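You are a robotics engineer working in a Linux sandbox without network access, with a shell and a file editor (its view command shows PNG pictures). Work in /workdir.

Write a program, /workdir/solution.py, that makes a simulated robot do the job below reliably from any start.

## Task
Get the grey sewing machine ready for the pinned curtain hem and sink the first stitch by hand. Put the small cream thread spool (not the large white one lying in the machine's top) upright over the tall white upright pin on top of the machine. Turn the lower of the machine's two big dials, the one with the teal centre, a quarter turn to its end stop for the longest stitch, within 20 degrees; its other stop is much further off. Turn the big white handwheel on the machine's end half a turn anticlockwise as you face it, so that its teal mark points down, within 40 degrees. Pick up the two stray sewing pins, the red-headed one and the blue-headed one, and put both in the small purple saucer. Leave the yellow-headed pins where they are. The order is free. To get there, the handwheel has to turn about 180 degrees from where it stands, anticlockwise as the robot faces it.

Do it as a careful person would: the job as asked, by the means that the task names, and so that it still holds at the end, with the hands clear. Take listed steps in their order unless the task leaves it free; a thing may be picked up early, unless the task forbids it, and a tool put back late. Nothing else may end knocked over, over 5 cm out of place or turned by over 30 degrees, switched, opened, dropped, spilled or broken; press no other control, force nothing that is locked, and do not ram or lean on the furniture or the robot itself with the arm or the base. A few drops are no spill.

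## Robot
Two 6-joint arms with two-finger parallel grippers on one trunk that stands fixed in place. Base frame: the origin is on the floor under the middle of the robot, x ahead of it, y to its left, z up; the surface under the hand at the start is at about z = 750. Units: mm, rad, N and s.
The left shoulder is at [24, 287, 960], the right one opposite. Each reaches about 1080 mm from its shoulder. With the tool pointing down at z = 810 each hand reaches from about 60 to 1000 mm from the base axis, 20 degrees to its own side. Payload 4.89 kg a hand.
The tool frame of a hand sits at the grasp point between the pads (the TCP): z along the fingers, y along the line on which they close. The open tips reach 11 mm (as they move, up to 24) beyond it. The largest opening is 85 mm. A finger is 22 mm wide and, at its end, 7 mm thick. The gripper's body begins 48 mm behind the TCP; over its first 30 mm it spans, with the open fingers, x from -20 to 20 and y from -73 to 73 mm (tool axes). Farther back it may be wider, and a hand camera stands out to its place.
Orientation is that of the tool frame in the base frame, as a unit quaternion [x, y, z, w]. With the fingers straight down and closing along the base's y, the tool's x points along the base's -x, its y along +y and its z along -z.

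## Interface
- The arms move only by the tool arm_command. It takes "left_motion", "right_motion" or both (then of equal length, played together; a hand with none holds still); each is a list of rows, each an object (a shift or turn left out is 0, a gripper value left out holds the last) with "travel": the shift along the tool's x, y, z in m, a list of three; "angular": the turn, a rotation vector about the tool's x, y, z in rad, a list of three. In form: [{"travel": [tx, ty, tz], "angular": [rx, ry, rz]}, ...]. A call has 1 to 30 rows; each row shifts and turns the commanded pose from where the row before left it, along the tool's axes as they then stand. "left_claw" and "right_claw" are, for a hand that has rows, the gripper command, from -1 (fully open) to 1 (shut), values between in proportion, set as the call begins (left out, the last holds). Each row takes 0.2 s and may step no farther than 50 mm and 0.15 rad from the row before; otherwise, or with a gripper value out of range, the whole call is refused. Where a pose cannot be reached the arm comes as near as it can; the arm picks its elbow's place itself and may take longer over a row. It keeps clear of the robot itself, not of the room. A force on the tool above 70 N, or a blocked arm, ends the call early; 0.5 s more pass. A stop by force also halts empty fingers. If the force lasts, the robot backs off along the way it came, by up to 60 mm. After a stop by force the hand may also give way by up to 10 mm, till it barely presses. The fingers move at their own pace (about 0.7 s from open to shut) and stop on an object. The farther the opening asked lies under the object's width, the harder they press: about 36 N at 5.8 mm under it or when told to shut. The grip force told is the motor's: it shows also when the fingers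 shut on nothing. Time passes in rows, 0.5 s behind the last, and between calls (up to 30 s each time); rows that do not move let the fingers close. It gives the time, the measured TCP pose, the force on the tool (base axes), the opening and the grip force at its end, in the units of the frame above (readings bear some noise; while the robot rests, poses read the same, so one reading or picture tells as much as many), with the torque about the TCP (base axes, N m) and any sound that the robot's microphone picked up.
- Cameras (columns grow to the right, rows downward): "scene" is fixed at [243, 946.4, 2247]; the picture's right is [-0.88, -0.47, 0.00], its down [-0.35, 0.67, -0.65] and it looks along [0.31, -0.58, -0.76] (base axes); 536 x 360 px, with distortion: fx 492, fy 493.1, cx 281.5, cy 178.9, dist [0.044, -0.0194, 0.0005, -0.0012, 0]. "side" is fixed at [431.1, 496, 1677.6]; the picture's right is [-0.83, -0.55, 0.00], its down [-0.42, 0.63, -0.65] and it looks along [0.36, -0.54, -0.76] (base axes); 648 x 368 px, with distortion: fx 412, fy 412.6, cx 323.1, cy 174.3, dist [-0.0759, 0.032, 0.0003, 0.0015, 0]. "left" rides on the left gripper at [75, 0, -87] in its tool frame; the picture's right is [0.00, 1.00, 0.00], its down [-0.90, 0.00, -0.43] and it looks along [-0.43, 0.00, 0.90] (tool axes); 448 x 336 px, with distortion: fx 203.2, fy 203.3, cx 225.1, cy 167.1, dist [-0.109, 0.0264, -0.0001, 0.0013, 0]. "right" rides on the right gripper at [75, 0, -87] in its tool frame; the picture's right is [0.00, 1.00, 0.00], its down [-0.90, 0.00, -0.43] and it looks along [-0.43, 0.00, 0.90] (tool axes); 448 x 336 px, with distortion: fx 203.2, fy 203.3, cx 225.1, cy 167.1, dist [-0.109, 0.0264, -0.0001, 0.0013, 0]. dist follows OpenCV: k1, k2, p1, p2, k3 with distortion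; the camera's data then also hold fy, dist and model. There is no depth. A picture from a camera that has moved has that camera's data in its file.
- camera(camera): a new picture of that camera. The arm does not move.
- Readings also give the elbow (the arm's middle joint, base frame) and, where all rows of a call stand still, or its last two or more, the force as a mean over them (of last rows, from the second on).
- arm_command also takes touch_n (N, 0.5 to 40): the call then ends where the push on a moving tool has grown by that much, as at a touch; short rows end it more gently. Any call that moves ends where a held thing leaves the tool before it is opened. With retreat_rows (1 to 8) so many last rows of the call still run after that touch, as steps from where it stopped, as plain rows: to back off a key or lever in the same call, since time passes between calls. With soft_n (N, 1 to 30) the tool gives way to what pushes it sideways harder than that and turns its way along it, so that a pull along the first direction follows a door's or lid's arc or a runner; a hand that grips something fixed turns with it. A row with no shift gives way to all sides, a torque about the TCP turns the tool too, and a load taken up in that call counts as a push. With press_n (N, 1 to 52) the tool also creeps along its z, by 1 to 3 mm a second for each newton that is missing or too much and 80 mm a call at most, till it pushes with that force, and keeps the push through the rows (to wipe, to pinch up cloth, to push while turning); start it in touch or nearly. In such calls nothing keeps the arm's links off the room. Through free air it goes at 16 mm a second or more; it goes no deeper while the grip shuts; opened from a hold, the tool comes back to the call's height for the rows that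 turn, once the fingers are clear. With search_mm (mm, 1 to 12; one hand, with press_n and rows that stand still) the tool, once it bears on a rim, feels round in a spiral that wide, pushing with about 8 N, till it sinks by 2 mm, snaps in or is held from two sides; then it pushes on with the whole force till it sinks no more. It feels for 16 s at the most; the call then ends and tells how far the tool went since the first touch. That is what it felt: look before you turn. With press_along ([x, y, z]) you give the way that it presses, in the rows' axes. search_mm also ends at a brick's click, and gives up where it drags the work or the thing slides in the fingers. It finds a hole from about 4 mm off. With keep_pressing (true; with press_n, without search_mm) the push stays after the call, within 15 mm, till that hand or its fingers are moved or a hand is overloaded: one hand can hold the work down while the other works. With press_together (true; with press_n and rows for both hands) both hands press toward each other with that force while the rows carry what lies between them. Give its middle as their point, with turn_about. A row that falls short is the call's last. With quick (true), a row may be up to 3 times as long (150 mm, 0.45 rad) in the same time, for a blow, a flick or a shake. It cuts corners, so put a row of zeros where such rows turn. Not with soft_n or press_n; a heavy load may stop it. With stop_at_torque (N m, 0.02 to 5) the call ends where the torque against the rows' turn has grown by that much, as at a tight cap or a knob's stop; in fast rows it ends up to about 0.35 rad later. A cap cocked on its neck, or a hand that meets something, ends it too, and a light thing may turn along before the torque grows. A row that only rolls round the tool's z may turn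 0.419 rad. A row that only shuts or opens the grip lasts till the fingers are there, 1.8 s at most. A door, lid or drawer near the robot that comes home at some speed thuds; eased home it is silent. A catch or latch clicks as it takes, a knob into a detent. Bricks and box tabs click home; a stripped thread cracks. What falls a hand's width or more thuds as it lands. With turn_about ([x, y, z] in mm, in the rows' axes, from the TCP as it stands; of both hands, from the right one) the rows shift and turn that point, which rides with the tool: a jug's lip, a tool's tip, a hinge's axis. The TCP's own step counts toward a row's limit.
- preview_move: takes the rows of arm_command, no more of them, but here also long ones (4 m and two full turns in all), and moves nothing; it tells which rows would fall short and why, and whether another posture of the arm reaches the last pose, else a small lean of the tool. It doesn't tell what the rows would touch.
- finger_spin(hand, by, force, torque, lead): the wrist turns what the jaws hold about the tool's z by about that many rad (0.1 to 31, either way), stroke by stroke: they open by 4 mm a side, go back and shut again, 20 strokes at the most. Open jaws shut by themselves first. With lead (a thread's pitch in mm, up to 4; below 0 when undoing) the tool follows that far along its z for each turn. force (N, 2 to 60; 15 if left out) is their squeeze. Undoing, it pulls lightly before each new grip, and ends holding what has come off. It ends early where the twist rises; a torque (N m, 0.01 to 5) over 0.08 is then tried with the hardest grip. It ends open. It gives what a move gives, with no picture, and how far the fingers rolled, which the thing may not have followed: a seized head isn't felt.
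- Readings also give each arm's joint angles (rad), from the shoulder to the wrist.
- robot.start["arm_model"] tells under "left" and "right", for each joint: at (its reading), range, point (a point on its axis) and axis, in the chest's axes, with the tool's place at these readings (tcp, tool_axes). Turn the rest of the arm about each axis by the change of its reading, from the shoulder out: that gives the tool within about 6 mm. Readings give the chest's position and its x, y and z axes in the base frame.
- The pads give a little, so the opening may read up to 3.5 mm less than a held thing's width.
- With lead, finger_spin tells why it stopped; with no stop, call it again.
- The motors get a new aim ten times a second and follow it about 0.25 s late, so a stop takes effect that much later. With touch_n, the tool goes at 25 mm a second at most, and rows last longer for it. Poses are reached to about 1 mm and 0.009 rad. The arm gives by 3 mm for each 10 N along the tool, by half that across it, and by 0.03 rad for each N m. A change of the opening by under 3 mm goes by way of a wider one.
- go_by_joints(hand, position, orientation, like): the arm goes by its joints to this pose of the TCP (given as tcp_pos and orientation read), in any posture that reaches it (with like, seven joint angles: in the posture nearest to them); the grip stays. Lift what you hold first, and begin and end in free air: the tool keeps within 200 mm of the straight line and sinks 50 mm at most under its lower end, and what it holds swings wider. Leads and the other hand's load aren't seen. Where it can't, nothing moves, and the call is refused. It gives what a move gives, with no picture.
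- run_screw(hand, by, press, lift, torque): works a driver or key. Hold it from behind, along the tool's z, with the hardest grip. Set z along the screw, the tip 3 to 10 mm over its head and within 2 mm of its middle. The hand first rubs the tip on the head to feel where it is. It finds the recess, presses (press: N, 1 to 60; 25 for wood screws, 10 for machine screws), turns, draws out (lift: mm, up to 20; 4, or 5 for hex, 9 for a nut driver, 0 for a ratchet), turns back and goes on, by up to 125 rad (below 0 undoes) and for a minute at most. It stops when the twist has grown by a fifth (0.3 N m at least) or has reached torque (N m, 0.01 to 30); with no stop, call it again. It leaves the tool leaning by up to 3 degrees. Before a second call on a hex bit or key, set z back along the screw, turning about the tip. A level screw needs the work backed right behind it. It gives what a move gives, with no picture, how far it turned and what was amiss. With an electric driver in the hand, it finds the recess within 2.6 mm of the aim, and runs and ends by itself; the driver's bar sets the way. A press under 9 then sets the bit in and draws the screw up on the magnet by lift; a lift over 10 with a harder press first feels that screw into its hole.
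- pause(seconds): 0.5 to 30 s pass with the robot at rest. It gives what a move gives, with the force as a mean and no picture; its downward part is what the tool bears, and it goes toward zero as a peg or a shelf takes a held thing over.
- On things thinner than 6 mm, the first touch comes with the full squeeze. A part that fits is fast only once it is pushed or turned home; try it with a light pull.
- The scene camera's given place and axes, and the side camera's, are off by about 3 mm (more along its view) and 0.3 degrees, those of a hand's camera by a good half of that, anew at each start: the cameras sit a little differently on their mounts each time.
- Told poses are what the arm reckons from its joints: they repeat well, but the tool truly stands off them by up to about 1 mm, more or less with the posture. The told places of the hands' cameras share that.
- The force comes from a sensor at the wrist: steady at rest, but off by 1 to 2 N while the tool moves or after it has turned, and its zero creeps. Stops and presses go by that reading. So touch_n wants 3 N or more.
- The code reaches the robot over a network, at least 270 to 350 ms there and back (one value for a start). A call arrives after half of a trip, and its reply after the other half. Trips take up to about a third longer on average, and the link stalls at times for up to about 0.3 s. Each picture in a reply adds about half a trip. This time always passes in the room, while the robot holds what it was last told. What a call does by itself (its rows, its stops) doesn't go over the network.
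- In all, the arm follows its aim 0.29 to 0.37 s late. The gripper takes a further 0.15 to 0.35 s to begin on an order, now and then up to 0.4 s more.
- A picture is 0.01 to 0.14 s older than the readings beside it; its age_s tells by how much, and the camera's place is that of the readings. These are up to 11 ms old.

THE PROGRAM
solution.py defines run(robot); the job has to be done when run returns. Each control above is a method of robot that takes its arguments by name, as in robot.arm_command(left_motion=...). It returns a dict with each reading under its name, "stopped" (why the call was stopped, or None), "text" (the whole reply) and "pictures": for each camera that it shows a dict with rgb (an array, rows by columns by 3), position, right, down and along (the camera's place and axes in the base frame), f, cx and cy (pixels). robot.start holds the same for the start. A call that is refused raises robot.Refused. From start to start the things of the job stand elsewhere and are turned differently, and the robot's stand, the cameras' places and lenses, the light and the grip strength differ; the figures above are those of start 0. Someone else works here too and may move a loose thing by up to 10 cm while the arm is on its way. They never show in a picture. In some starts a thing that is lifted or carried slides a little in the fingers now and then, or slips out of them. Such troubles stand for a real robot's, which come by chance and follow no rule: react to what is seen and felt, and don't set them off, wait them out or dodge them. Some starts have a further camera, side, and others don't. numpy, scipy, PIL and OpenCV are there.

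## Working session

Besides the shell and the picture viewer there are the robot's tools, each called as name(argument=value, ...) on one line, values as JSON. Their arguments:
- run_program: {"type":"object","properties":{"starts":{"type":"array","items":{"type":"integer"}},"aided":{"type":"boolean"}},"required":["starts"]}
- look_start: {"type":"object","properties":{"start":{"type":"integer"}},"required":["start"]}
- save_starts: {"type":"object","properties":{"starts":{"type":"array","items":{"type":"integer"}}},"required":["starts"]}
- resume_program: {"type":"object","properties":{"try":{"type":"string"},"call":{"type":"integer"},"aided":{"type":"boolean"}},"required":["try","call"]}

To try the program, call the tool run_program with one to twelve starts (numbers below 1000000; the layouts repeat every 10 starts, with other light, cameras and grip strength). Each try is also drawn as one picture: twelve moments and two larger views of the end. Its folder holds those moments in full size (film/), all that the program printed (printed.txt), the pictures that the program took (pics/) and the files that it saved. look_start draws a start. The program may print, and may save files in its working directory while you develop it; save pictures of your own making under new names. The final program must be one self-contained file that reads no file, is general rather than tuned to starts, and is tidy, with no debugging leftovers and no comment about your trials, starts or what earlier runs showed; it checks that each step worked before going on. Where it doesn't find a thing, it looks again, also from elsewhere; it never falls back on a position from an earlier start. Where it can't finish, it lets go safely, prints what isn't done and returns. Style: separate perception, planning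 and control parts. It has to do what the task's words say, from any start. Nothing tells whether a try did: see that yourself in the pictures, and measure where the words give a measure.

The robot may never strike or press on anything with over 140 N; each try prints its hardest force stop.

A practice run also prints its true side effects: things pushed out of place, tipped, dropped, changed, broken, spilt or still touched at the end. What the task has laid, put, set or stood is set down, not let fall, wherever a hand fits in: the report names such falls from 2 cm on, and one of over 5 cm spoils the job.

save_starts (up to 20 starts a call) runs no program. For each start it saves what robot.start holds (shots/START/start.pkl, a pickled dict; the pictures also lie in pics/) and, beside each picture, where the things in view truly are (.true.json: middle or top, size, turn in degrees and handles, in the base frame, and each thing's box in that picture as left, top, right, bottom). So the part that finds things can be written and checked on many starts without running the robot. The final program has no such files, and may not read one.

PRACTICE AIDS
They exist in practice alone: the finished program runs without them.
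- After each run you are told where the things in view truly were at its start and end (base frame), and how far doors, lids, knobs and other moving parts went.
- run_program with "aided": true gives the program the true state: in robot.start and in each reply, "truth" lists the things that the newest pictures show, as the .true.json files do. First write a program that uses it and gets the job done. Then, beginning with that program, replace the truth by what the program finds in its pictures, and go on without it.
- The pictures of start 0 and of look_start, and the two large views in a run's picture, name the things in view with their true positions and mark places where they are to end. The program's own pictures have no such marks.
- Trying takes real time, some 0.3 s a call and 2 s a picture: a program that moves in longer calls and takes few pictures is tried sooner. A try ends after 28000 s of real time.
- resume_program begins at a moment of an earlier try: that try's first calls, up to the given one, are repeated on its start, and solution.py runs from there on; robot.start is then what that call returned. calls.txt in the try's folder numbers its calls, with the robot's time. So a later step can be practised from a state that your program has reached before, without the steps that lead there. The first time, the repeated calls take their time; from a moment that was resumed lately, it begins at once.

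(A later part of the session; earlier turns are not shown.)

```bash
cd /workdir; mkdir -p tmp; cat > tmp/ov.py <<'E'
import pickle,json,glob,numpy as np,cv2
for s in range(20):
    d=pickle.load(open(f'shots/{s}/start.pkl','rb'))
    th={}
    for f in glob.glob(f'shots/{s}/pics/*.true.json'):
        for t in json.load(open(f))['things']:
            t.pop('box',None); th[t['name']]=t
    print('==',s,d['left_tcp_pos'],d['right_tcp_pos'],d['chest position'],d['chest axes'][0],[ (c,p['rgb'].shape[:2],p['f']) for c,p in d['pictures'].items()], d['pictures']['scene']['position'], d['pictures']['side']['position'])
    for n,t in th.items(): print('   ',{k:v for k,v in t.items() if k not in ('handles','moves')})
E
python3 tmp/ov.py
```

```text
== 0 [439.8, 177.0, 1248.4] [404.8, -246.3, 1280.1] [0.0, 0.0, 960.1] [1.0, 0.0004, 0.0] [('scene', (360, 536), 492.0), ('right', (336, 448), 203.2), ('left', (336, 448), 203.2), ('side', (368, 648), 412.0)] [ 243.   946.4 2247. ] [ 431.1  496.  1677.6]
    {'name': 'thread spool', 'centre': [826.0, 1.0, 778.0], 'size': [29.0, 29.0, 56.0], 'yaw': 138.0, 'tilt': 0, 'foot_top_z': [750.0, 806.0]}
    {'name': 'upright spool pin', 'top': [822.0, -282.0, 1038.0], 'size': [30.0, 30.0], 'yaw': 170.0}
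    {'name': 'stitch length dial', 'centre': [873.0, -191.0, 883.0], 'axis': [-0.18, -0.98, 0.0], 'pivot': [871.0, -201.0, 883.0], 'now': 150.0, 'shut_open': [0.0, 240.0]}
    {'name': 'handwheel', 'centre': [778.0, -239.0, 976.0], 'axis': [-0.98, 0.18, 0.0], 'pivot': [792.0, -241.0, 976.0], 'now': 0.0, 'shut_open': [0.0, 360.0]}
    {'name': 'small saucer', 'centre': [727.0, 45.0, 757.0], 'size': [76.0, 74.0, 14.0], 'yaw': 98.0, 'tilt': 0, 'foot_top_z': [750.0, 764.0]}
    {'name': 'monitor', 'centre': [585.0, -430.0, 962.0], 'size': [180.0, 442.0, 425.0], 'yaw': 90.0, 'tilt': 0, 'foot_top_z': [750.0, 1175.0]}
== 1 [369.9, 115.4, 1285.5] [390.0, -269.1, 1304.2] [0.1, 0.1, 959.9] [1.0, 0.0, 0.0] [('scene', (360, 536), 329.1), ('right', (336, 448), 203.2), ('left', (336, 448), 203.2), ('side', (368, 648), 477.9)] [ 604.5  526.2 1642.3] [ 180.5  935.5 2213.4]
    {'name': 'thread spool', 'centre': [681.0, 14.0, 778.0], 'size': [29.0, 29.0, 56.0], 'yaw': 91.0, 'tilt': 0, 'foot_top_z': [750.0, 806.0]}
    {'name': 'upright spool pin', 'top': [722.0, -382.0, 1038.0], 'size': [30.0, 30.0], 'yaw': 170.0}
    {'name': 'stitch length dial', 'centre': [773.0, -291.0, 883.0], 'axis': [-0.18, -0.98, 0.0], 'pivot': [771.0, -301.0, 883.0], 'now': 150.0, 'shut_open': [0.0, 240.0]}
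    {'name': 'handwheel', 'centre': [678.0, -339.0, 976.0], 'axis': [-0.98, 0.18, 0.0], 'pivot': [692.0, -341.0, 976.0], 'now': 0.0, 'shut_open': [0.0, 360.0]}
    {'name': 'small saucer', 'centre': [598.0, 104.0, 757.0], 'size': [76.0, 74.0, 14.0], 'yaw': 163.0, 'tilt': 0, 'foot_top_z': [750.0, 764.0]}
    {'name': 'monitor', 'centre': [485.0, -530.0, 962.0], 'size': [180.0, 442.0, 425.0], 'yaw': 90.0, 'tilt': 0, 'foot_top_z': [750.0, 1175.0]}
== 2 [375.8, 95.2, 1269.0] [350.0, -167.9, 1314.3] [0.1, 0.1, 960.1] [1.0, 0.0, 0.0] [('scene', (360, 536), 492.0), ('right', (336, 448), 203.2), ('left', (336, 448), 203.2), ('side', (368, 648), 286.0)] [ 223.2  944.  1702.5] [1165.1  492.3 1598.5]
    {'name': 'thread spool', 'centre': [851.0, 134.0, 778.0], 'size': [29.0, 29.0, 56.0], 'yaw': -130.0, 'tilt': 0, 'foot_top_z': [750.0, 806.0]}
    {'name': 'upright spool pin', 'top': [772.0, -332.0, 1038.0], 'size': [30.0, 30.0], 'yaw': 170.0}
    {'name': 'stitch length dial', 'centre': [823.0, -241.0, 883.0], 'axis': [-0.18, -0.98, 0.0], 'pivot': [821.0, -251.0, 883.0], 'now': 150.0, 'shut_open': [0.0, 240.0]}
    {'name': 'handwheel', 'centre': [728.0, -289.0, 976.0], 'axis': [-0.98, 0.18, 0.0], 'pivot': [742.0, -291.0, 976.0], 'now': 0.0, 'shut_open': [0.0, 360.0]}
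    {'name': 'small saucer', 'centre': [942.0, 225.0, 757.0], 'size': [76.0, 74.0, 14.0], 'yaw': 69.0, 'tilt': 0, 'foot_top_z': [750.0, 764.0]}
== 3 [361.3, 141.1, 1316.2] [356.3, -154.1, 1274.1] [-0.1, -0.0, 959.9] [1.0, 0.0, 0.0] [('scene', (360, 536), 474.7), ('right', (336, 448), 203.2), ('left', (336, 448), 203.2), ('side', (368, 648), 477.9)] [ 175.6  621.3 1481.8] [-200.5 1151.1 1856.4]
    {'name': 'thread spool', 'centre': [850.0, -10.0, 778.0], 'size': [29.0, 29.0, 56.0], 'yaw': -89.0, 'tilt': 0, 'foot_top_z': [750.0, 806.0]}
    {'name': 'upright spool pin', 'top': [822.0, -282.0, 1038.0], 'size': [30.0, 30.0], 'yaw': 170.0}
    {'name': 'stitch length dial', 'centre': [873.0, -191.0, 883.0], 'axis': [-0.18, -0.98, 0.0], 'pivot': [871.0, -201.0, 883.0], 'now': 150.0, 'shut_open': [0.0, 240.0]}
    {'name': 'handwheel', 'centre': [778.0, -239.0, 976.0], 'axis': [-0.98, 0.18, 0.0], 'pivot': [792.0, -241.0, 976.0], 'now': 0.0, 'shut_open': [0.0, 360.0]}
    {'name': 'small saucer', 'centre': [771.0, 67.0, 757.0], 'size': [76.0, 74.0, 14.0], 'yaw': -150.0, 'tilt': 0, 'foot_top_z': [750.0, 764.0]}
== 4 [430.1, 199.3, 1268.0] [432.8, -193.4, 1257.3] [0.0, -0.1, 959.8] [1.0, 0.0004, 0.0] [('scene', (360, 536), 492.0), ('right', (336, 448), 203.2), ('left', (336, 448), 203.2), ('side', (368, 648), 477.9)] [ 139.3  886.3 1620.1] [ 481.4 1365.2 1820. ]
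    {'name': 'thread spool', 'centre': [900.0, 200.0, 778.0], 'size': [29.0, 29.0, 56.0], 'yaw': 48.0, 'tilt': 0, 'foot_top_z': [750.0, 806.0]}
    {'name': 'upright spool pin', 'top': [822.0, -282.0, 1038.0], 'size': [30.0, 30.0], 'yaw': 170.0}
    {'name': 'stitch length dial', 'centre': [873.0, -191.0, 883.0], 'axis': [-0.18, -0.98, 0.0], 'pivot': [871.0, -201.0, 883.0], 'now': 150.0, 'shut_open': [0.0, 240.0]}
    {'name': 'handwheel', 'centre': [778.0, -239.0, 976.0], 'axis': [-0.98, 0.18, 0.0], 'pivot': [792.0, -241.0, 976.0], 'now': 0.0, 'shut_open': [0.0, 360.0]}
    {'name': 'small saucer', 'centre': [742.0, 144.0, 757.0], 'size': [76.0, 74.0, 14.0], 'yaw': -125.0, 'tilt': 0, 'foot_top_z': [750.0, 764.0]}
    {'name': 'monitor', 'centre': [585.0, -430.0, 962.0], 'size': [180.0, 442.0, 425.0], 'yaw': 90.0, 'tilt': 0, 'foot_top_z': [750.0, 1175.0]}
    {'name': 'monitor power button', 'centre': [415.0, -395.0, 888.0], 'axis': [0.0, -1.0, 0.0], 'now': -0.0, 'shut_open': [0.0, 2.0]}
== 5 [358.4, 148.0, 1276.1] [429.9, -198.6, 1266.5] [-0.1, 0.1, 960.0] [1.0, 0.0004, 0.0] [('scene', (360, 536), 492.0), ('right', (336, 448), 203.2), ('left', (336, 448), 203.2), ('side', (368, 648), 303.8)] [ 216.4  789.  1844.5] [ 997.5  423.2 1676.1]
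    {'name': 'thread spool', 'centre': [876.0, 120.0, 778.0], 'size': [29.0, 29.0, 56.0], 'yaw': 111.0, 'tilt': 0, 'foot_top_z': [750.0, 806.0]}
    {'name': 'upright spool pin', 'top': [822.0, -282.0, 1038.0], 'size': [30.0, 30.0], 'yaw': 170.0}
    {'name': 'stitch length dial', 'centre': [873.0, -191.0, 883.0], 'axis': [-0.18, -0.98, 0.0], 'pivot': [871.0, -201.0, 883.0], 'now': 150.0, 'shut_open': [0.0, 240.0]}
    {'name': 'handwheel', 'centre': [778.0, -239.0, 976.0], 'axis': [-0.98, 0.18, 0.0], 'pivot': [792.0, -241.0, 976.0], 'now': 0.0, 'shut_open': [0.0, 360.0]}
    {'name': 'small saucer', 'centre': [704.0, -24.0, 757.0], 'size': [76.0, 74.0, 14.0], 'yaw': 172.0, 'tilt': 0, 'foot_top_z': [750.0, 764.0]}
    {'name': 'monitor', 'centre': [585.0, -430.0, 962.0], 'size': [180.0, 442.0, 425.0], 'yaw': 90.0, 'tilt': 0, 'foot_top_z': [750.0, 1175.0]}
    {'name': 'monitor power button', 'centre': [415.0, -395.0, 888.0], 'axis': [0.0, -1.0, 0.0], 'now': -0.0, 'shut_open': [0.0, 2.0]}
== 6 [357.2, 152.6, 1276.6] [441.7, -173.5, 1226.6] [0.1, 0.0, 959.9] [1.0, 0.0, 0.0] [('scene', (360, 536), 427.2), ('right', (336, 448), 203.2), ('left', (336, 448), 203.2), ('side', (368, 648), 477.9)] [ 379.8  668.2 1467.6] [ 197.4 1189.7 1987.7]
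    {'name': 'thread spool', 'centre': [799.0, 120.0, 778.0], 'size': [29.0, 29.0, 56.0], 'yaw': 153.0, 'tilt': 0, 'foot_top_z': [750.0, 806.0]}
    {'name': 'upright spool pin', 'top': [822.0, -282.0, 1038.0], 'size': [30.0, 30.0], 'yaw': 170.0}
    {'name': 'stitch length dial', 'centre': [873.0, -191.0, 883.0], 'axis': [-0.18, -0.98, 0.0], 'pivot': [871.0, -201.0, 883.0], 'now': 150.0, 'shut_open': [0.0, 240.0]}
    {'name': 'handwheel', 'centre': [778.0, -239.0, 976.0], 'axis': [-0.98, 0.18, 0.0], 'pivot': [792.0, -241.0, 976.0], 'now': 0.0, 'shut_open': [0.0, 360.0]}
    {'name': 'small saucer', 'centre': [710.0, -33.0, 757.0], 'size': [76.0, 74.0, 14.0], 'yaw': 14.0, 'tilt': 0, 'foot_top_z': [750.0, 764.0]}
    {'name': 'monitor', 'centre': [585.0, -430.0, 962.0], 'size': [180.0, 442.0, 425.0], 'yaw': 90.0, 'tilt': 0, 'foot_top_z': [750.0, 1175.0]}
    {'name': 'monitor power button', 'centre': [415.0, -395.0, 888.0], 'axis': [0.0, -1.0, 0.0], 'now': -0.0, 'shut_open': [0.0, 2.0]}
    {'name': 'winder spindle', 'centre': [828.0, -234.0, 1043.0], 'axis': [0.0, 0.0, 1.0], 'pivot': [828.0, -234.0, 1035.0], 'now': -0.0, 'shut_open': [0.0, 360.0]}
== 7 [369.4, 119.7, 1246.8] [413.9, -230.9, 1258.9] [-0.2, 0.1, 960.0] [1.0, 0.0, 0.0] [('scene', (360, 536), 492.0), ('right', (336, 448), 203.2), ('left', (336, 448), 203.2), ('side', (368, 648), 477.9)] [ 176.2  548.7 1499.2] [ 207.4 1288.  1912.9]
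    {'name': 'thread spool', 'centre': [859.0, 66.0, 778.0], 'size': [29.0, 29.0, 56.0], 'yaw': -145.0, 'tilt': 0, 'foot_top_z': [750.0, 806.0]}
    {'name': 'upright spool pin', 'top': [872.0, -282.0, 1038.0], 'size': [30.0, 30.0], 'yaw': 170.0}
    {'name': 'stitch length dial', 'centre': [923.0, -191.0, 883.0], 'axis': [-0.18, -0.98, 0.0], 'pivot': [921.0, -201.0, 883.0], 'now': 150.0, 'shut_open': [0.0, 240.0]}
    {'name': 'handwheel', 'centre': [828.0, -239.0, 976.0], 'axis': [-0.98, 0.18, 0.0], 'pivot': [842.0, -241.0, 976.0], 'now': 0.0, 'shut_open': [0.0, 360.0]}
    {'name': 'small saucer', 'centre': [948.0, 118.0, 757.0], 'size': [76.0, 74.0, 14.0], 'yaw': 62.0, 'tilt': 0, 'foot_top_z': [750.0, 764.0]}
    {'name': 'monitor', 'centre': [635.0, -430.0, 962.0], 'size': [180.0, 442.0, 425.0], 'yaw': 90.0, 'tilt': 0, 'foot_top_z': [750.0, 1175.0]}
    {'name': 'monitor power button', 'centre': [465.0, -395.0, 888.0], 'axis': [0.0, -1.0, 0.0], 'now': -0.0, 'shut_open': [0.0, 2.0]}
== 8 [376.2, 95.3, 1305.7] [328.1, -207.3, 1303.1] [-0.1, 0.1, 960.2] [1.0, 0.0, 0.0] [('scene', (360, 536), 469.7), ('right', (336, 448), 203.2), ('left', (336, 448), 203.2), ('side', (368, 648), 477.9)] [ 141.8  550.3 1498.8] [-237.6 1069.2 1885.2]
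    {'name': 'thread spool', 'centre': [831.0, -44.0, 778.0], 'size': [29.0, 29.0, 56.0], 'yaw': -77.0, 'tilt': 0, 'foot_top_z': [750.0, 806.0]}
    {'name': 'upright spool pin', 'top': [772.0, -332.0, 1038.0], 'size': [30.0, 30.0], 'yaw': 170.0}
    {'name': 'stitch length dial', 'centre': [823.0, -241.0, 883.0], 'axis': [-0.18, -0.98, 0.0], 'pivot': [821.0, -251.0, 883.0], 'now': 150.0, 'shut_open': [0.0, 240.0]}
    {'name': 'handwheel', 'centre': [728.0, -289.0, 976.0], 'axis': [-0.98, 0.18, 0.0], 'pivot': [742.0, -291.0, 976.0], 'now': 0.0, 'shut_open': [0.0, 360.0]}
    {'name': 'small saucer', 'centre': [745.0, 46.0, 757.0], 'size': [76.0, 74.0, 14.0], 'yaw': -84.0, 'tilt': 0, 'foot_top_z': [750.0, 764.0]}
== 9 [454.0, 136.9, 1224.6] [516.6, -217.3, 1218.1] [0.1, 0.0, 959.9] [1.0, 0.0, 0.0] [('scene', (360, 536), 379.1), ('right', (336, 448), 203.2), ('left', (336, 448), 203.2), ('side', (368, 648), 477.9)] [ 430.5  458.8 1599.3] [ 209.8  877.2 2184. ]
    {'name': 'thread spool', 'centre': [716.0, 179.0, 778.0], 'size': [29.0, 29.0, 56.0], 'yaw': 138.0, 'tilt': 0, 'foot_top_z': [750.0, 806.0]}
    {'name': 'upright spool pin', 'top': [822.0, -332.0, 1038.0], 'size': [30.0, 30.0], 'yaw': 170.0}
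    {'name': 'stitch length dial', 'centre': [873.0, -241.0, 883.0], 'axis': [-0.18, -0.98, 0.0], 'pivot': [871.0, -251.0, 883.0], 'now': 150.0, 'shut_open': [0.0, 240.0]}
    {'name': 'handwheel', 'centre': [778.0, -289.0, 976.0], 'axis': [-0.98, 0.18, 0.0], 'pivot': [792.0, -291.0, 976.0], 'now': 0.0, 'shut_open': [0.0, 360.0]}
    {'name': 'small saucer', 'centre': [921.0, 132.0, 757.0], 'size': [76.0, 74.0, 14.0], 'yaw': -158.0, 'tilt': 0, 'foot_top_z': [750.0, 764.0]}
    {'name': 'monitor', 'centre': [585.0, -480.0, 962.0], 'size': [180.0, 442.0, 425.0], 'yaw': 90.0, 'tilt': 0, 'foot_top_z': [750.0, 1175.0]}
    {'name': 'winder spindle', 'centre': [828.0, -284.0, 1043.0], 'axis': [0.0, 0.0, 1.0], 'pivot': [828.0, -284.0, 1035.0], 'now': -0.0, 'shut_open': [0.0, 360.0]}
    {'name': 'stitch width wheel', 'centre': [871.0, -286.0, 1022.0], 'axis': [0.18, 0.98, 0.0], 'pivot': [870.0, -292.0, 1022.0], 'now': 50.0, 'shut_open': [0.0, 100.0]}
    {'name': 'monitor power button', 'centre': [415.0, -445.0, 888.0], 'axis': [0.0, -1.0, 0.0], 'now': -0.0, 'shut_open': [0.0, 2.0]}
    {'name': 'stitch dial', 'centre': [865.0, -240.0, 978.0], 'axis': [-0.18, -0.98, 0.0], 'pivot': [863.0, -250.0, 978.0], 'now': 0.0, 'shut_open': [0.0, 180.0]}
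== 10 [443.7, 166.5, 1222.4] [354.9, -156.5, 1284.1] [-0.1, -0.1, 960.1] [1.0, 0.0, 0.0] [('scene', (360, 536), 492.0), ('right', (336, 448), 203.2), ('left', (336, 448), 203.2), ('side', (368, 648), 477.9)] [ 497.   661.7 2000.1] [ 381.9 1281.6 1917.2]
    {'name': 'thread spool', 'centre': [826.0, 1.0, 778.0], 'size': [29.0, 29.0, 56.0], 'yaw': 138.0, 'tilt': 0, 'foot_top_z': [750.0, 806.0]}
    {'name': 'upright spool pin', 'top': [822.0, -282.0, 1038.0], 'size': [30.0, 30.0], 'yaw': 170.0}
    {'name': 'stitch length dial', 'centre': [873.0, -191.0, 883.0], 'axis': [-0.18, -0.98, 0.0], 'pivot': [871.0, -201.0, 883.0], 'now': 150.0, 'shut_open': [0.0, 240.0]}
    {'name': 'handwheel', 'centre': [778.0, -239.0, 976.0], 'axis': [-0.98, 0.18, 0.0], 'pivot': [792.0, -241.0, 976.0], 'now': 0.0, 'shut_open': [0.0, 360.0]}
    {'name': 'small saucer', 'centre': [727.0, 45.0, 757.0], 'size': [76.0, 74.0, 14.0], 'yaw': 98.0, 'tilt': 0, 'foot_top_z': [750.0, 764.0]}
== 11 [372.8, 107.2, 1300.4] [488.8, -274.6, 1249.3] [-0.1, 0.0, 959.9] [1.0, 0.0, 0.0] [('scene', (360, 536), 375.6), ('right', (336, 448), 203.2), ('left', (336, 448), 203.2), ('side', (368, 648), 475.1)] [ 502.2  532.3 1624.2] [1490.7   25.1 1861.9]
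    {'name': 'thread spool', 'centre': [681.0, 14.0, 778.0], 'size': [29.0, 29.0, 56.0], 'yaw': 91.0, 'tilt': 0, 'foot_top_z': [750.0, 806.0]}
    {'name': 'upright spool pin', 'top': [722.0, -382.0, 1038.0], 'size': [30.0, 30.0], 'yaw': 170.0}
    {'name': 'stitch length dial', 'centre': [773.0, -291.0, 883.0], 'axis': [-0.18, -0.98, 0.0], 'pivot': [771.0, -301.0, 883.0], 'now': 150.0, 'shut_open': [0.0, 240.0]}
    {'name': 'handwheel', 'centre': [678.0, -339.0, 976.0], 'axis': [-0.98, 0.18, 0.0], 'pivot': [692.0, -341.0, 976.0], 'now': 0.0, 'shut_open': [0.0, 360.0]}
    {'name': 'small saucer', 'centre': [598.0, 104.0, 757.0], 'size': [76.0, 74.0, 14.0], 'yaw': 163.0, 'tilt': 0, 'foot_top_z': [750.0, 764.0]}
    {'name': 'winder spindle', 'centre': [728.0, -334.0, 1043.0], 'axis': [0.0, 0.0, 1.0], 'pivot': [728.0, -334.0, 1035.0], 'now': -0.0, 'shut_open': [0.0, 360.0]}
    {'name': 'monitor', 'centre': [485.0, -530.0, 962.0], 'size': [180.0, 442.0, 425.0], 'yaw': 90.0, 'tilt': 0, 'foot_top_z': [750.0, 1175.0]}
    {'name': 'stitch width wheel', 'centre': [771.0, -336.0, 1022.0], 'axis': [0.18, 0.98, 0.0], 'pivot': [770.0, -342.0, 1022.0], 'now': 50.0, 'shut_open': [0.0, 100.0]}
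    {'name': 'stitch dial', 'centre': [765.0, -290.0, 978.0], 'axis': [-0.18, -0.98, 0.0], 'pivot': [763.0, -300.0, 978.0], 'now': 0.0, 'shut_open': [0.0, 180.0]}
    {'name': 'large thread spool', 'centre': [812.0, -402.0, 1037.0], 'size': [38.0, 38.0, 62.0], 'yaw': -100.0, 'tilt': 91, 'foot_top_z': [1017.0, 1057.0]}
== 12 [434.9, 188.6, 1244.3] [415.8, -229.2, 1285.3] [-0.0, 0.1, 960.1] [1.0, 0.0, 0.0] [('scene', (360, 536), 402.8), ('right', (336, 448), 203.2), ('left', (336, 448), 203.2), ('side', (368, 648), 290.7)] [ 505.6  451.1 1741.9] [1191.9  159.2 1741.9]
    {'name': 'thread spool', 'centre': [851.0, 134.0, 778.0], 'size': [29.0, 29.0, 56.0], 'yaw': -130.0, 'tilt': 0, 'foot_top_z': [750.0, 806.0]}
    {'name': 'upright spool pin', 'top': [772.0, -332.0, 1038.0], 'size': [30.0, 30.0], 'yaw': 170.0}
    {'name': 'stitch length dial', 'centre': [823.0, -241.0, 883.0], 'axis': [-0.18, -0.98, 0.0], 'pivot': [821.0, -251.0, 883.0], 'now': 150.0, 'shut_open': [0.0, 240.0]}
    {'name': 'handwheel', 'centre': [728.0, -289.0, 976.0], 'axis': [-0.98, 0.18, 0.0], 'pivot': [742.0, -291.0, 976.0], 'now': 0.0, 'shut_open': [0.0, 360.0]}
    {'name': 'small saucer', 'centre': [942.0, 225.0, 757.0], 'size': [76.0, 74.0, 14.0], 'yaw': 69.0, 'tilt': 0, 'foot_top_z': [750.0, 764.0]}
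    {'name': 'monitor', 'centre': [535.0, -480.0, 962.0], 'size': [180.0, 442.0, 425.0], 'yaw': 90.0, 'tilt': 0, 'foot_top_z': [750.0, 1175.0]}
    {'name': 'winder spindle', 'centre': [778.0, -284.0, 1043.0], 'axis': [0.0, 0.0, 1.0], 'pivot': [778.0, -284.0, 1035.0], 'now': -0.0, 'shut_open': [0.0, 360.0]}
== 13 [370.7, 114.8, 1294.2] [357.9, -149.8, 1288.0] [-0.0, 0.1, 960.1] [1.0, 0.0, 0.0] [('scene', (360, 536), 451.6), ('right', (336, 448), 203.2), ('left', (336, 448), 203.2), ('side', (368, 648), 477.9)] [ 291.5  562.1 1614.3] [   9.3 1046.3 2112.8]
    {'name': 'thread spool', 'centre': [850.0, -10.0, 778.0], 'size': [29.0, 29.0, 56.0], 'yaw': -89.0, 'tilt': 0, 'foot_top_z': [750.0, 806.0]}
    {'name': 'upright spool pin', 'top': [822.0, -282.0, 1038.0], 'size': [30.0, 30.0], 'yaw': 170.0}
    {'name': 'stitch length dial', 'centre': [873.0, -191.0, 883.0], 'axis': [-0.18, -0.98, 0.0], 'pivot': [871.0, -201.0, 883.0], 'now': 150.0, 'shut_open': [0.0, 240.0]}
    {'name': 'handwheel', 'centre': [778.0, -239.0, 976.0], 'axis': [-0.98, 0.18, 0.0], 'pivot': [792.0, -241.0, 976.0], 'now': 0.0, 'shut_open': [0.0, 360.0]}
    {'name': 'small saucer', 'centre': [771.0, 67.0, 757.0], 'size': [76.0, 74.0, 14.0], 'yaw': -150.0, 'tilt': 0, 'foot_top_z': [750.0, 764.0]}
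== 14 [439.3, 179.3, 1250.9] [446.1, -161.3, 1231.5] [-0.0, -0.0, 959.9] [1.0, 0.0, 0.0] [('scene', (360, 536), 432.1), ('right', (336, 448), 203.2), ('left', (336, 448), 203.2), ('side', (368, 648), 459.3)] [ 395.6  447.6 1651. ] [1348.2  374.6 1917.6]
    {'name': 'thread spool', 'centre': [900.0, 200.0, 778.0], 'size': [29.0, 29.0, 56.0], 'yaw': 48.0, 'tilt': 0, 'foot_top_z': [750.0, 806.0]}
    {'name': 'upright spool pin', 'top': [822.0, -282.0, 1038.0], 'size': [30.0, 30.0], 'yaw': 170.0}
    {'name': 'stitch length dial', 'centre': [873.0, -191.0, 883.0], 'axis': [-0.18, -0.98, 0.0], 'pivot': [871.0, -201.0, 883.0], 'now': 150.0, 'shut_open': [0.0, 240.0]}
    {'name': 'handwheel', 'centre': [778.0, -239.0, 976.0], 'axis': [-0.98, 0.18, 0.0], 'pivot': [792.0, -241.0, 976.0], 'now': 0.0, 'shut_open': [0.0, 360.0]}
    {'name': 'small saucer', 'centre': [742.0, 144.0, 757.0], 'size': [76.0, 74.0, 14.0], 'yaw': -125.0, 'tilt': 0, 'foot_top_z': [750.0, 764.0]}
    {'name': 'monitor', 'centre': [585.0, -430.0, 962.0], 'size': [180.0, 442.0, 425.0], 'yaw': 90.0, 'tilt': 0, 'foot_top_z': [750.0, 1175.0]}
    {'name': 'monitor power button', 'centre': [415.0, -395.0, 888.0], 'axis': [0.0, -1.0, 0.0], 'now': -0.0, 'shut_open': [0.0, 2.0]}
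    {'name': 'winder spindle', 'centre': [828.0, -234.0, 1043.0], 'axis': [0.0, 0.0, 1.0], 'pivot': [828.0, -234.0, 1035.0], 'now': -0.0, 'shut_open': [0.0, 360.0]}
== 15 [446.9, 158.4, 1242.1] [357.6, -150.7, 1271.2] [-0.2, -0.1, 959.9] [1.0, 0.0, 0.0] [('scene', (360, 536), 492.0), ('right', (336, 448), 203.2), ('left', (336, 448), 203.2), ('side', (368, 648), 300.3)] [ 305.9  581.5 1566.3] [1052.8  510.4 1566.3]
    {'name': 'thread spool', 'centre': [876.0, 120.0, 778.0], 'size': [29.0, 29.0, 56.0], 'yaw': 111.0, 'tilt': 0, 'foot_top_z': [750.0, 806.0]}
    {'name': 'upright spool pin', 'top': [822.0, -282.0, 1038.0], 'size': [30.0, 30.0], 'yaw': 170.0}
    {'name': 'stitch length dial', 'centre': [873.0, -191.0, 883.0], 'axis': [-0.18, -0.98, 0.0], 'pivot': [871.0, -201.0, 883.0], 'now': 150.0, 'shut_open': [0.0, 240.0]}
    {'name': 'handwheel', 'centre': [778.0, -239.0, 976.0], 'axis': [-0.98, 0.18, 0.0], 'pivot': [792.0, -241.0, 976.0], 'now': 0.0, 'shut_open': [0.0, 360.0]}
    {'name': 'small saucer', 'centre': [704.0, -24.0, 757.0], 'size': [76.0, 74.0, 14.0], 'yaw': 172.0, 'tilt': 0, 'foot_top_z': [750.0, 764.0]}
== 16 [360.8, 142.6, 1315.5] [335.9, -193.9, 1323.8] [-0.0, 0.2, 960.0] [1.0, 0.0, 0.0] [('scene', (360, 536), 445.7), ('right', (336, 448), 203.2), ('left', (336, 448), 203.2), ('side', (368, 648), 415.5)] [ 389.8  599.7 1622.3] [1499.4  278.9 1851.7]
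    {'name': 'thread spool', 'centre': [799.0, 120.0, 778.0], 'size': [29.0, 29.0, 56.0], 'yaw': 153.0, 'tilt': 0, 'foot_top_z': [750.0, 806.0]}
    {'name': 'upright spool pin', 'top': [822.0, -282.0, 1038.0], 'size': [30.0, 30.0], 'yaw': 170.0}
    {'name': 'stitch length dial', 'centre': [873.0, -191.0, 883.0], 'axis': [-0.18, -0.98, 0.0], 'pivot': [871.0, -201.0, 883.0], 'now': 150.0, 'shut_open': [0.0, 240.0]}
    {'name': 'handwheel', 'centre': [778.0, -239.0, 976.0], 'axis': [-0.98, 0.18, 0.0], 'pivot': [792.0, -241.0, 976.0], 'now': 0.0, 'shut_open': [0.0, 360.0]}
    {'name': 'small saucer', 'centre': [710.0, -33.0, 757.0], 'size': [76.0, 74.0, 14.0], 'yaw': 14.0, 'tilt': 0, 'foot_top_z': [750.0, 764.0]}
== 17 [454.1, 135.4, 1228.3] [351.4, -165.0, 1281.0] [-0.0, -0.1, 959.9] [1.0, 0.0, 0.0] [('scene', (360, 536), 492.0), ('right', (336, 448), 203.2), ('left', (336, 448), 203.2), ('side', (368, 648), 308.9)] [ 205.5  997.9 1619.4] [ 944.1  748.9 1451.4]
    {'name': 'thread spool', 'centre': [859.0, 66.0, 778.0], 'size': [29.0, 29.0, 56.0], 'yaw': -145.0, 'tilt': 0, 'foot_top_z': [750.0, 806.0]}
    {'name': 'upright spool pin', 'top': [872.0, -282.0, 1038.0], 'size': [30.0, 30.0], 'yaw': 170.0}
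    {'name': 'stitch length dial', 'centre': [923.0, -191.0, 883.0], 'axis': [-0.18, -0.98, 0.0], 'pivot': [921.0, -201.0, 883.0], 'now': 150.0, 'shut_open': [0.0, 240.0]}
    {'name': 'handwheel', 'centre': [828.0, -239.0, 976.0], 'axis': [-0.98, 0.18, 0.0], 'pivot': [842.0, -241.0, 976.0], 'now': 0.0, 'shut_open': [0.0, 360.0]}
    {'name': 'small saucer', 'centre': [948.0, 118.0, 757.0], 'size': [76.0, 74.0, 14.0], 'yaw': 62.0, 'tilt': 0, 'foot_top_z': [750.0, 764.0]}
== 18 [371.4, 111.9, 1251.2] [420.7, -218.9, 1271.6] [0.0, 0.2, 960.1] [1.0, 0.0004, 0.0] [('scene', (360, 536), 403.1), ('right', (336, 448), 203.2), ('left', (336, 448), 203.2), ('side', (368, 648), 336.7)] [ 392.8  607.4 1526.1] [1085.3   94.8 1723.9]
    {'name': 'thread spool', 'centre': [831.0, -44.0, 778.0], 'size': [29.0, 29.0, 56.0], 'yaw': -77.0, 'tilt': 0, 'foot_top_z': [750.0, 806.0]}
    {'name': 'upright spool pin', 'top': [772.0, -332.0, 1038.0], 'size': [30.0, 30.0], 'yaw': 170.0}
    {'name': 'stitch length dial', 'centre': [823.0, -241.0, 883.0], 'axis': [-0.18, -0.98, 0.0], 'pivot': [821.0, -251.0, 883.0], 'now': 150.0, 'shut_open': [0.0, 240.0]}
    {'name': 'handwheel', 'centre': [728.0, -289.0, 976.0], 'axis': [-0.98, 0.18, 0.0], 'pivot': [742.0, -291.0, 976.0], 'now': 0.0, 'shut_open': [0.0, 360.0]}
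    {'name': 'small saucer', 'centre': [745.0, 46.0, 757.0], 'size': [76.0, 74.0, 14.0], 'yaw': -84.0, 'tilt': 0, 'foot_top_z': [750.0, 764.0]}
    {'name': 'monitor', 'centre': [535.0, -480.0, 962.0], 'size': [180.0, 442.0, 425.0], 'yaw': 90.0, 'tilt': 0, 'foot_top_z': [750.0, 1175.0]}
    {'name': 'winder spindle', 'centre': [779.0, -283.0, 1043.0], 'axis': [0.0, 0.0, 1.0], 'pivot': [779.0, -283.0, 1035.0], 'now': -0.0, 'shut_open': [0.0, 360.0]}
    {'name': 'monitor power button', 'centre': [365.0, -445.0, 888.0], 'axis': [0.0, -1.0, 0.0], 'now': -0.0, 'shut_open': [0.0, 2.0]}
== 19 [374.6, 101.1, 1233.4] [348.2, -171.3, 1305.2] [0.1, 0.1, 960.1] [1.0, 0.0, 0.0] [('scene', (360, 536), 399.4), ('right', (336, 448), 203.2), ('left', (336, 448), 203.2), ('side', (368, 648), 477.9)] [ 507.8  613.7 1568.3] [ 377.8 1206.2 2009.5]
    {'name': 'thread spool', 'centre': [716.0, 179.0, 778.0], 'size': [29.0, 29.0, 56.0], 'yaw': 138.0, 'tilt': 0, 'foot_top_z': [750.0, 806.0]}
    {'name': 'upright spool pin', 'top': [822.0, -332.0, 1038.0], 'size': [30.0, 30.0], 'yaw': 170.0}
    {'name': 'stitch length dial', 'centre': [873.0, -241.0, 883.0], 'axis': [-0.18, -0.98, 0.0], 'pivot': [871.0, -251.0, 883.0], 'now': 150.0, 'shut_open': [0.0, 240.0]}
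    {'name': 'handwheel', 'centre': [778.0, -289.0, 976.0], 'axis': [-0.98, 0.18, 0.0], 'pivot': [792.0, -291.0, 976.0], 'now': 0.0, 'shut_open': [0.0, 360.0]}
    {'name': 'small saucer', 'centre': [921.0, 132.0, 757.0], 'size': [76.0, 74.0, 14.0], 'yaw': -158.0, 'tilt': 0, 'foot_top_z': [750.0, 764.0]}
```

```bash
cd /workdir; cat > tmp/mos.py <<'E'
import pickle,json,glob,numpy as np,cv2
for cam in ['scene','side','left','right']:
  for k,rg in enumerate([range(0,6),range(6,12)]):
    ims=[]
    for s in rg:
        d=pickle.load(open(f'shots/{s}/start.pkl','rb'))
        im=d['pictures'][cam]['rgb'][:,:,::-1]
        c=np.zeros((420,660,3),np.uint8); h,w=im.shape[:2]; c[:min(h,420),:min(w,660)]=im[:420,:660]
        cv2.putText(c,str(s),(5,20),0,0.7,(0,255,0),2)
        ims.append(c)
    cv2.imwrite(f'tmp/{cam}{k}.png',np.vstack([np.hstack(ims[i:i+3]) for i in (0,3)]))
E
python3 tmp/mos.py
```

```text
(no output)
```

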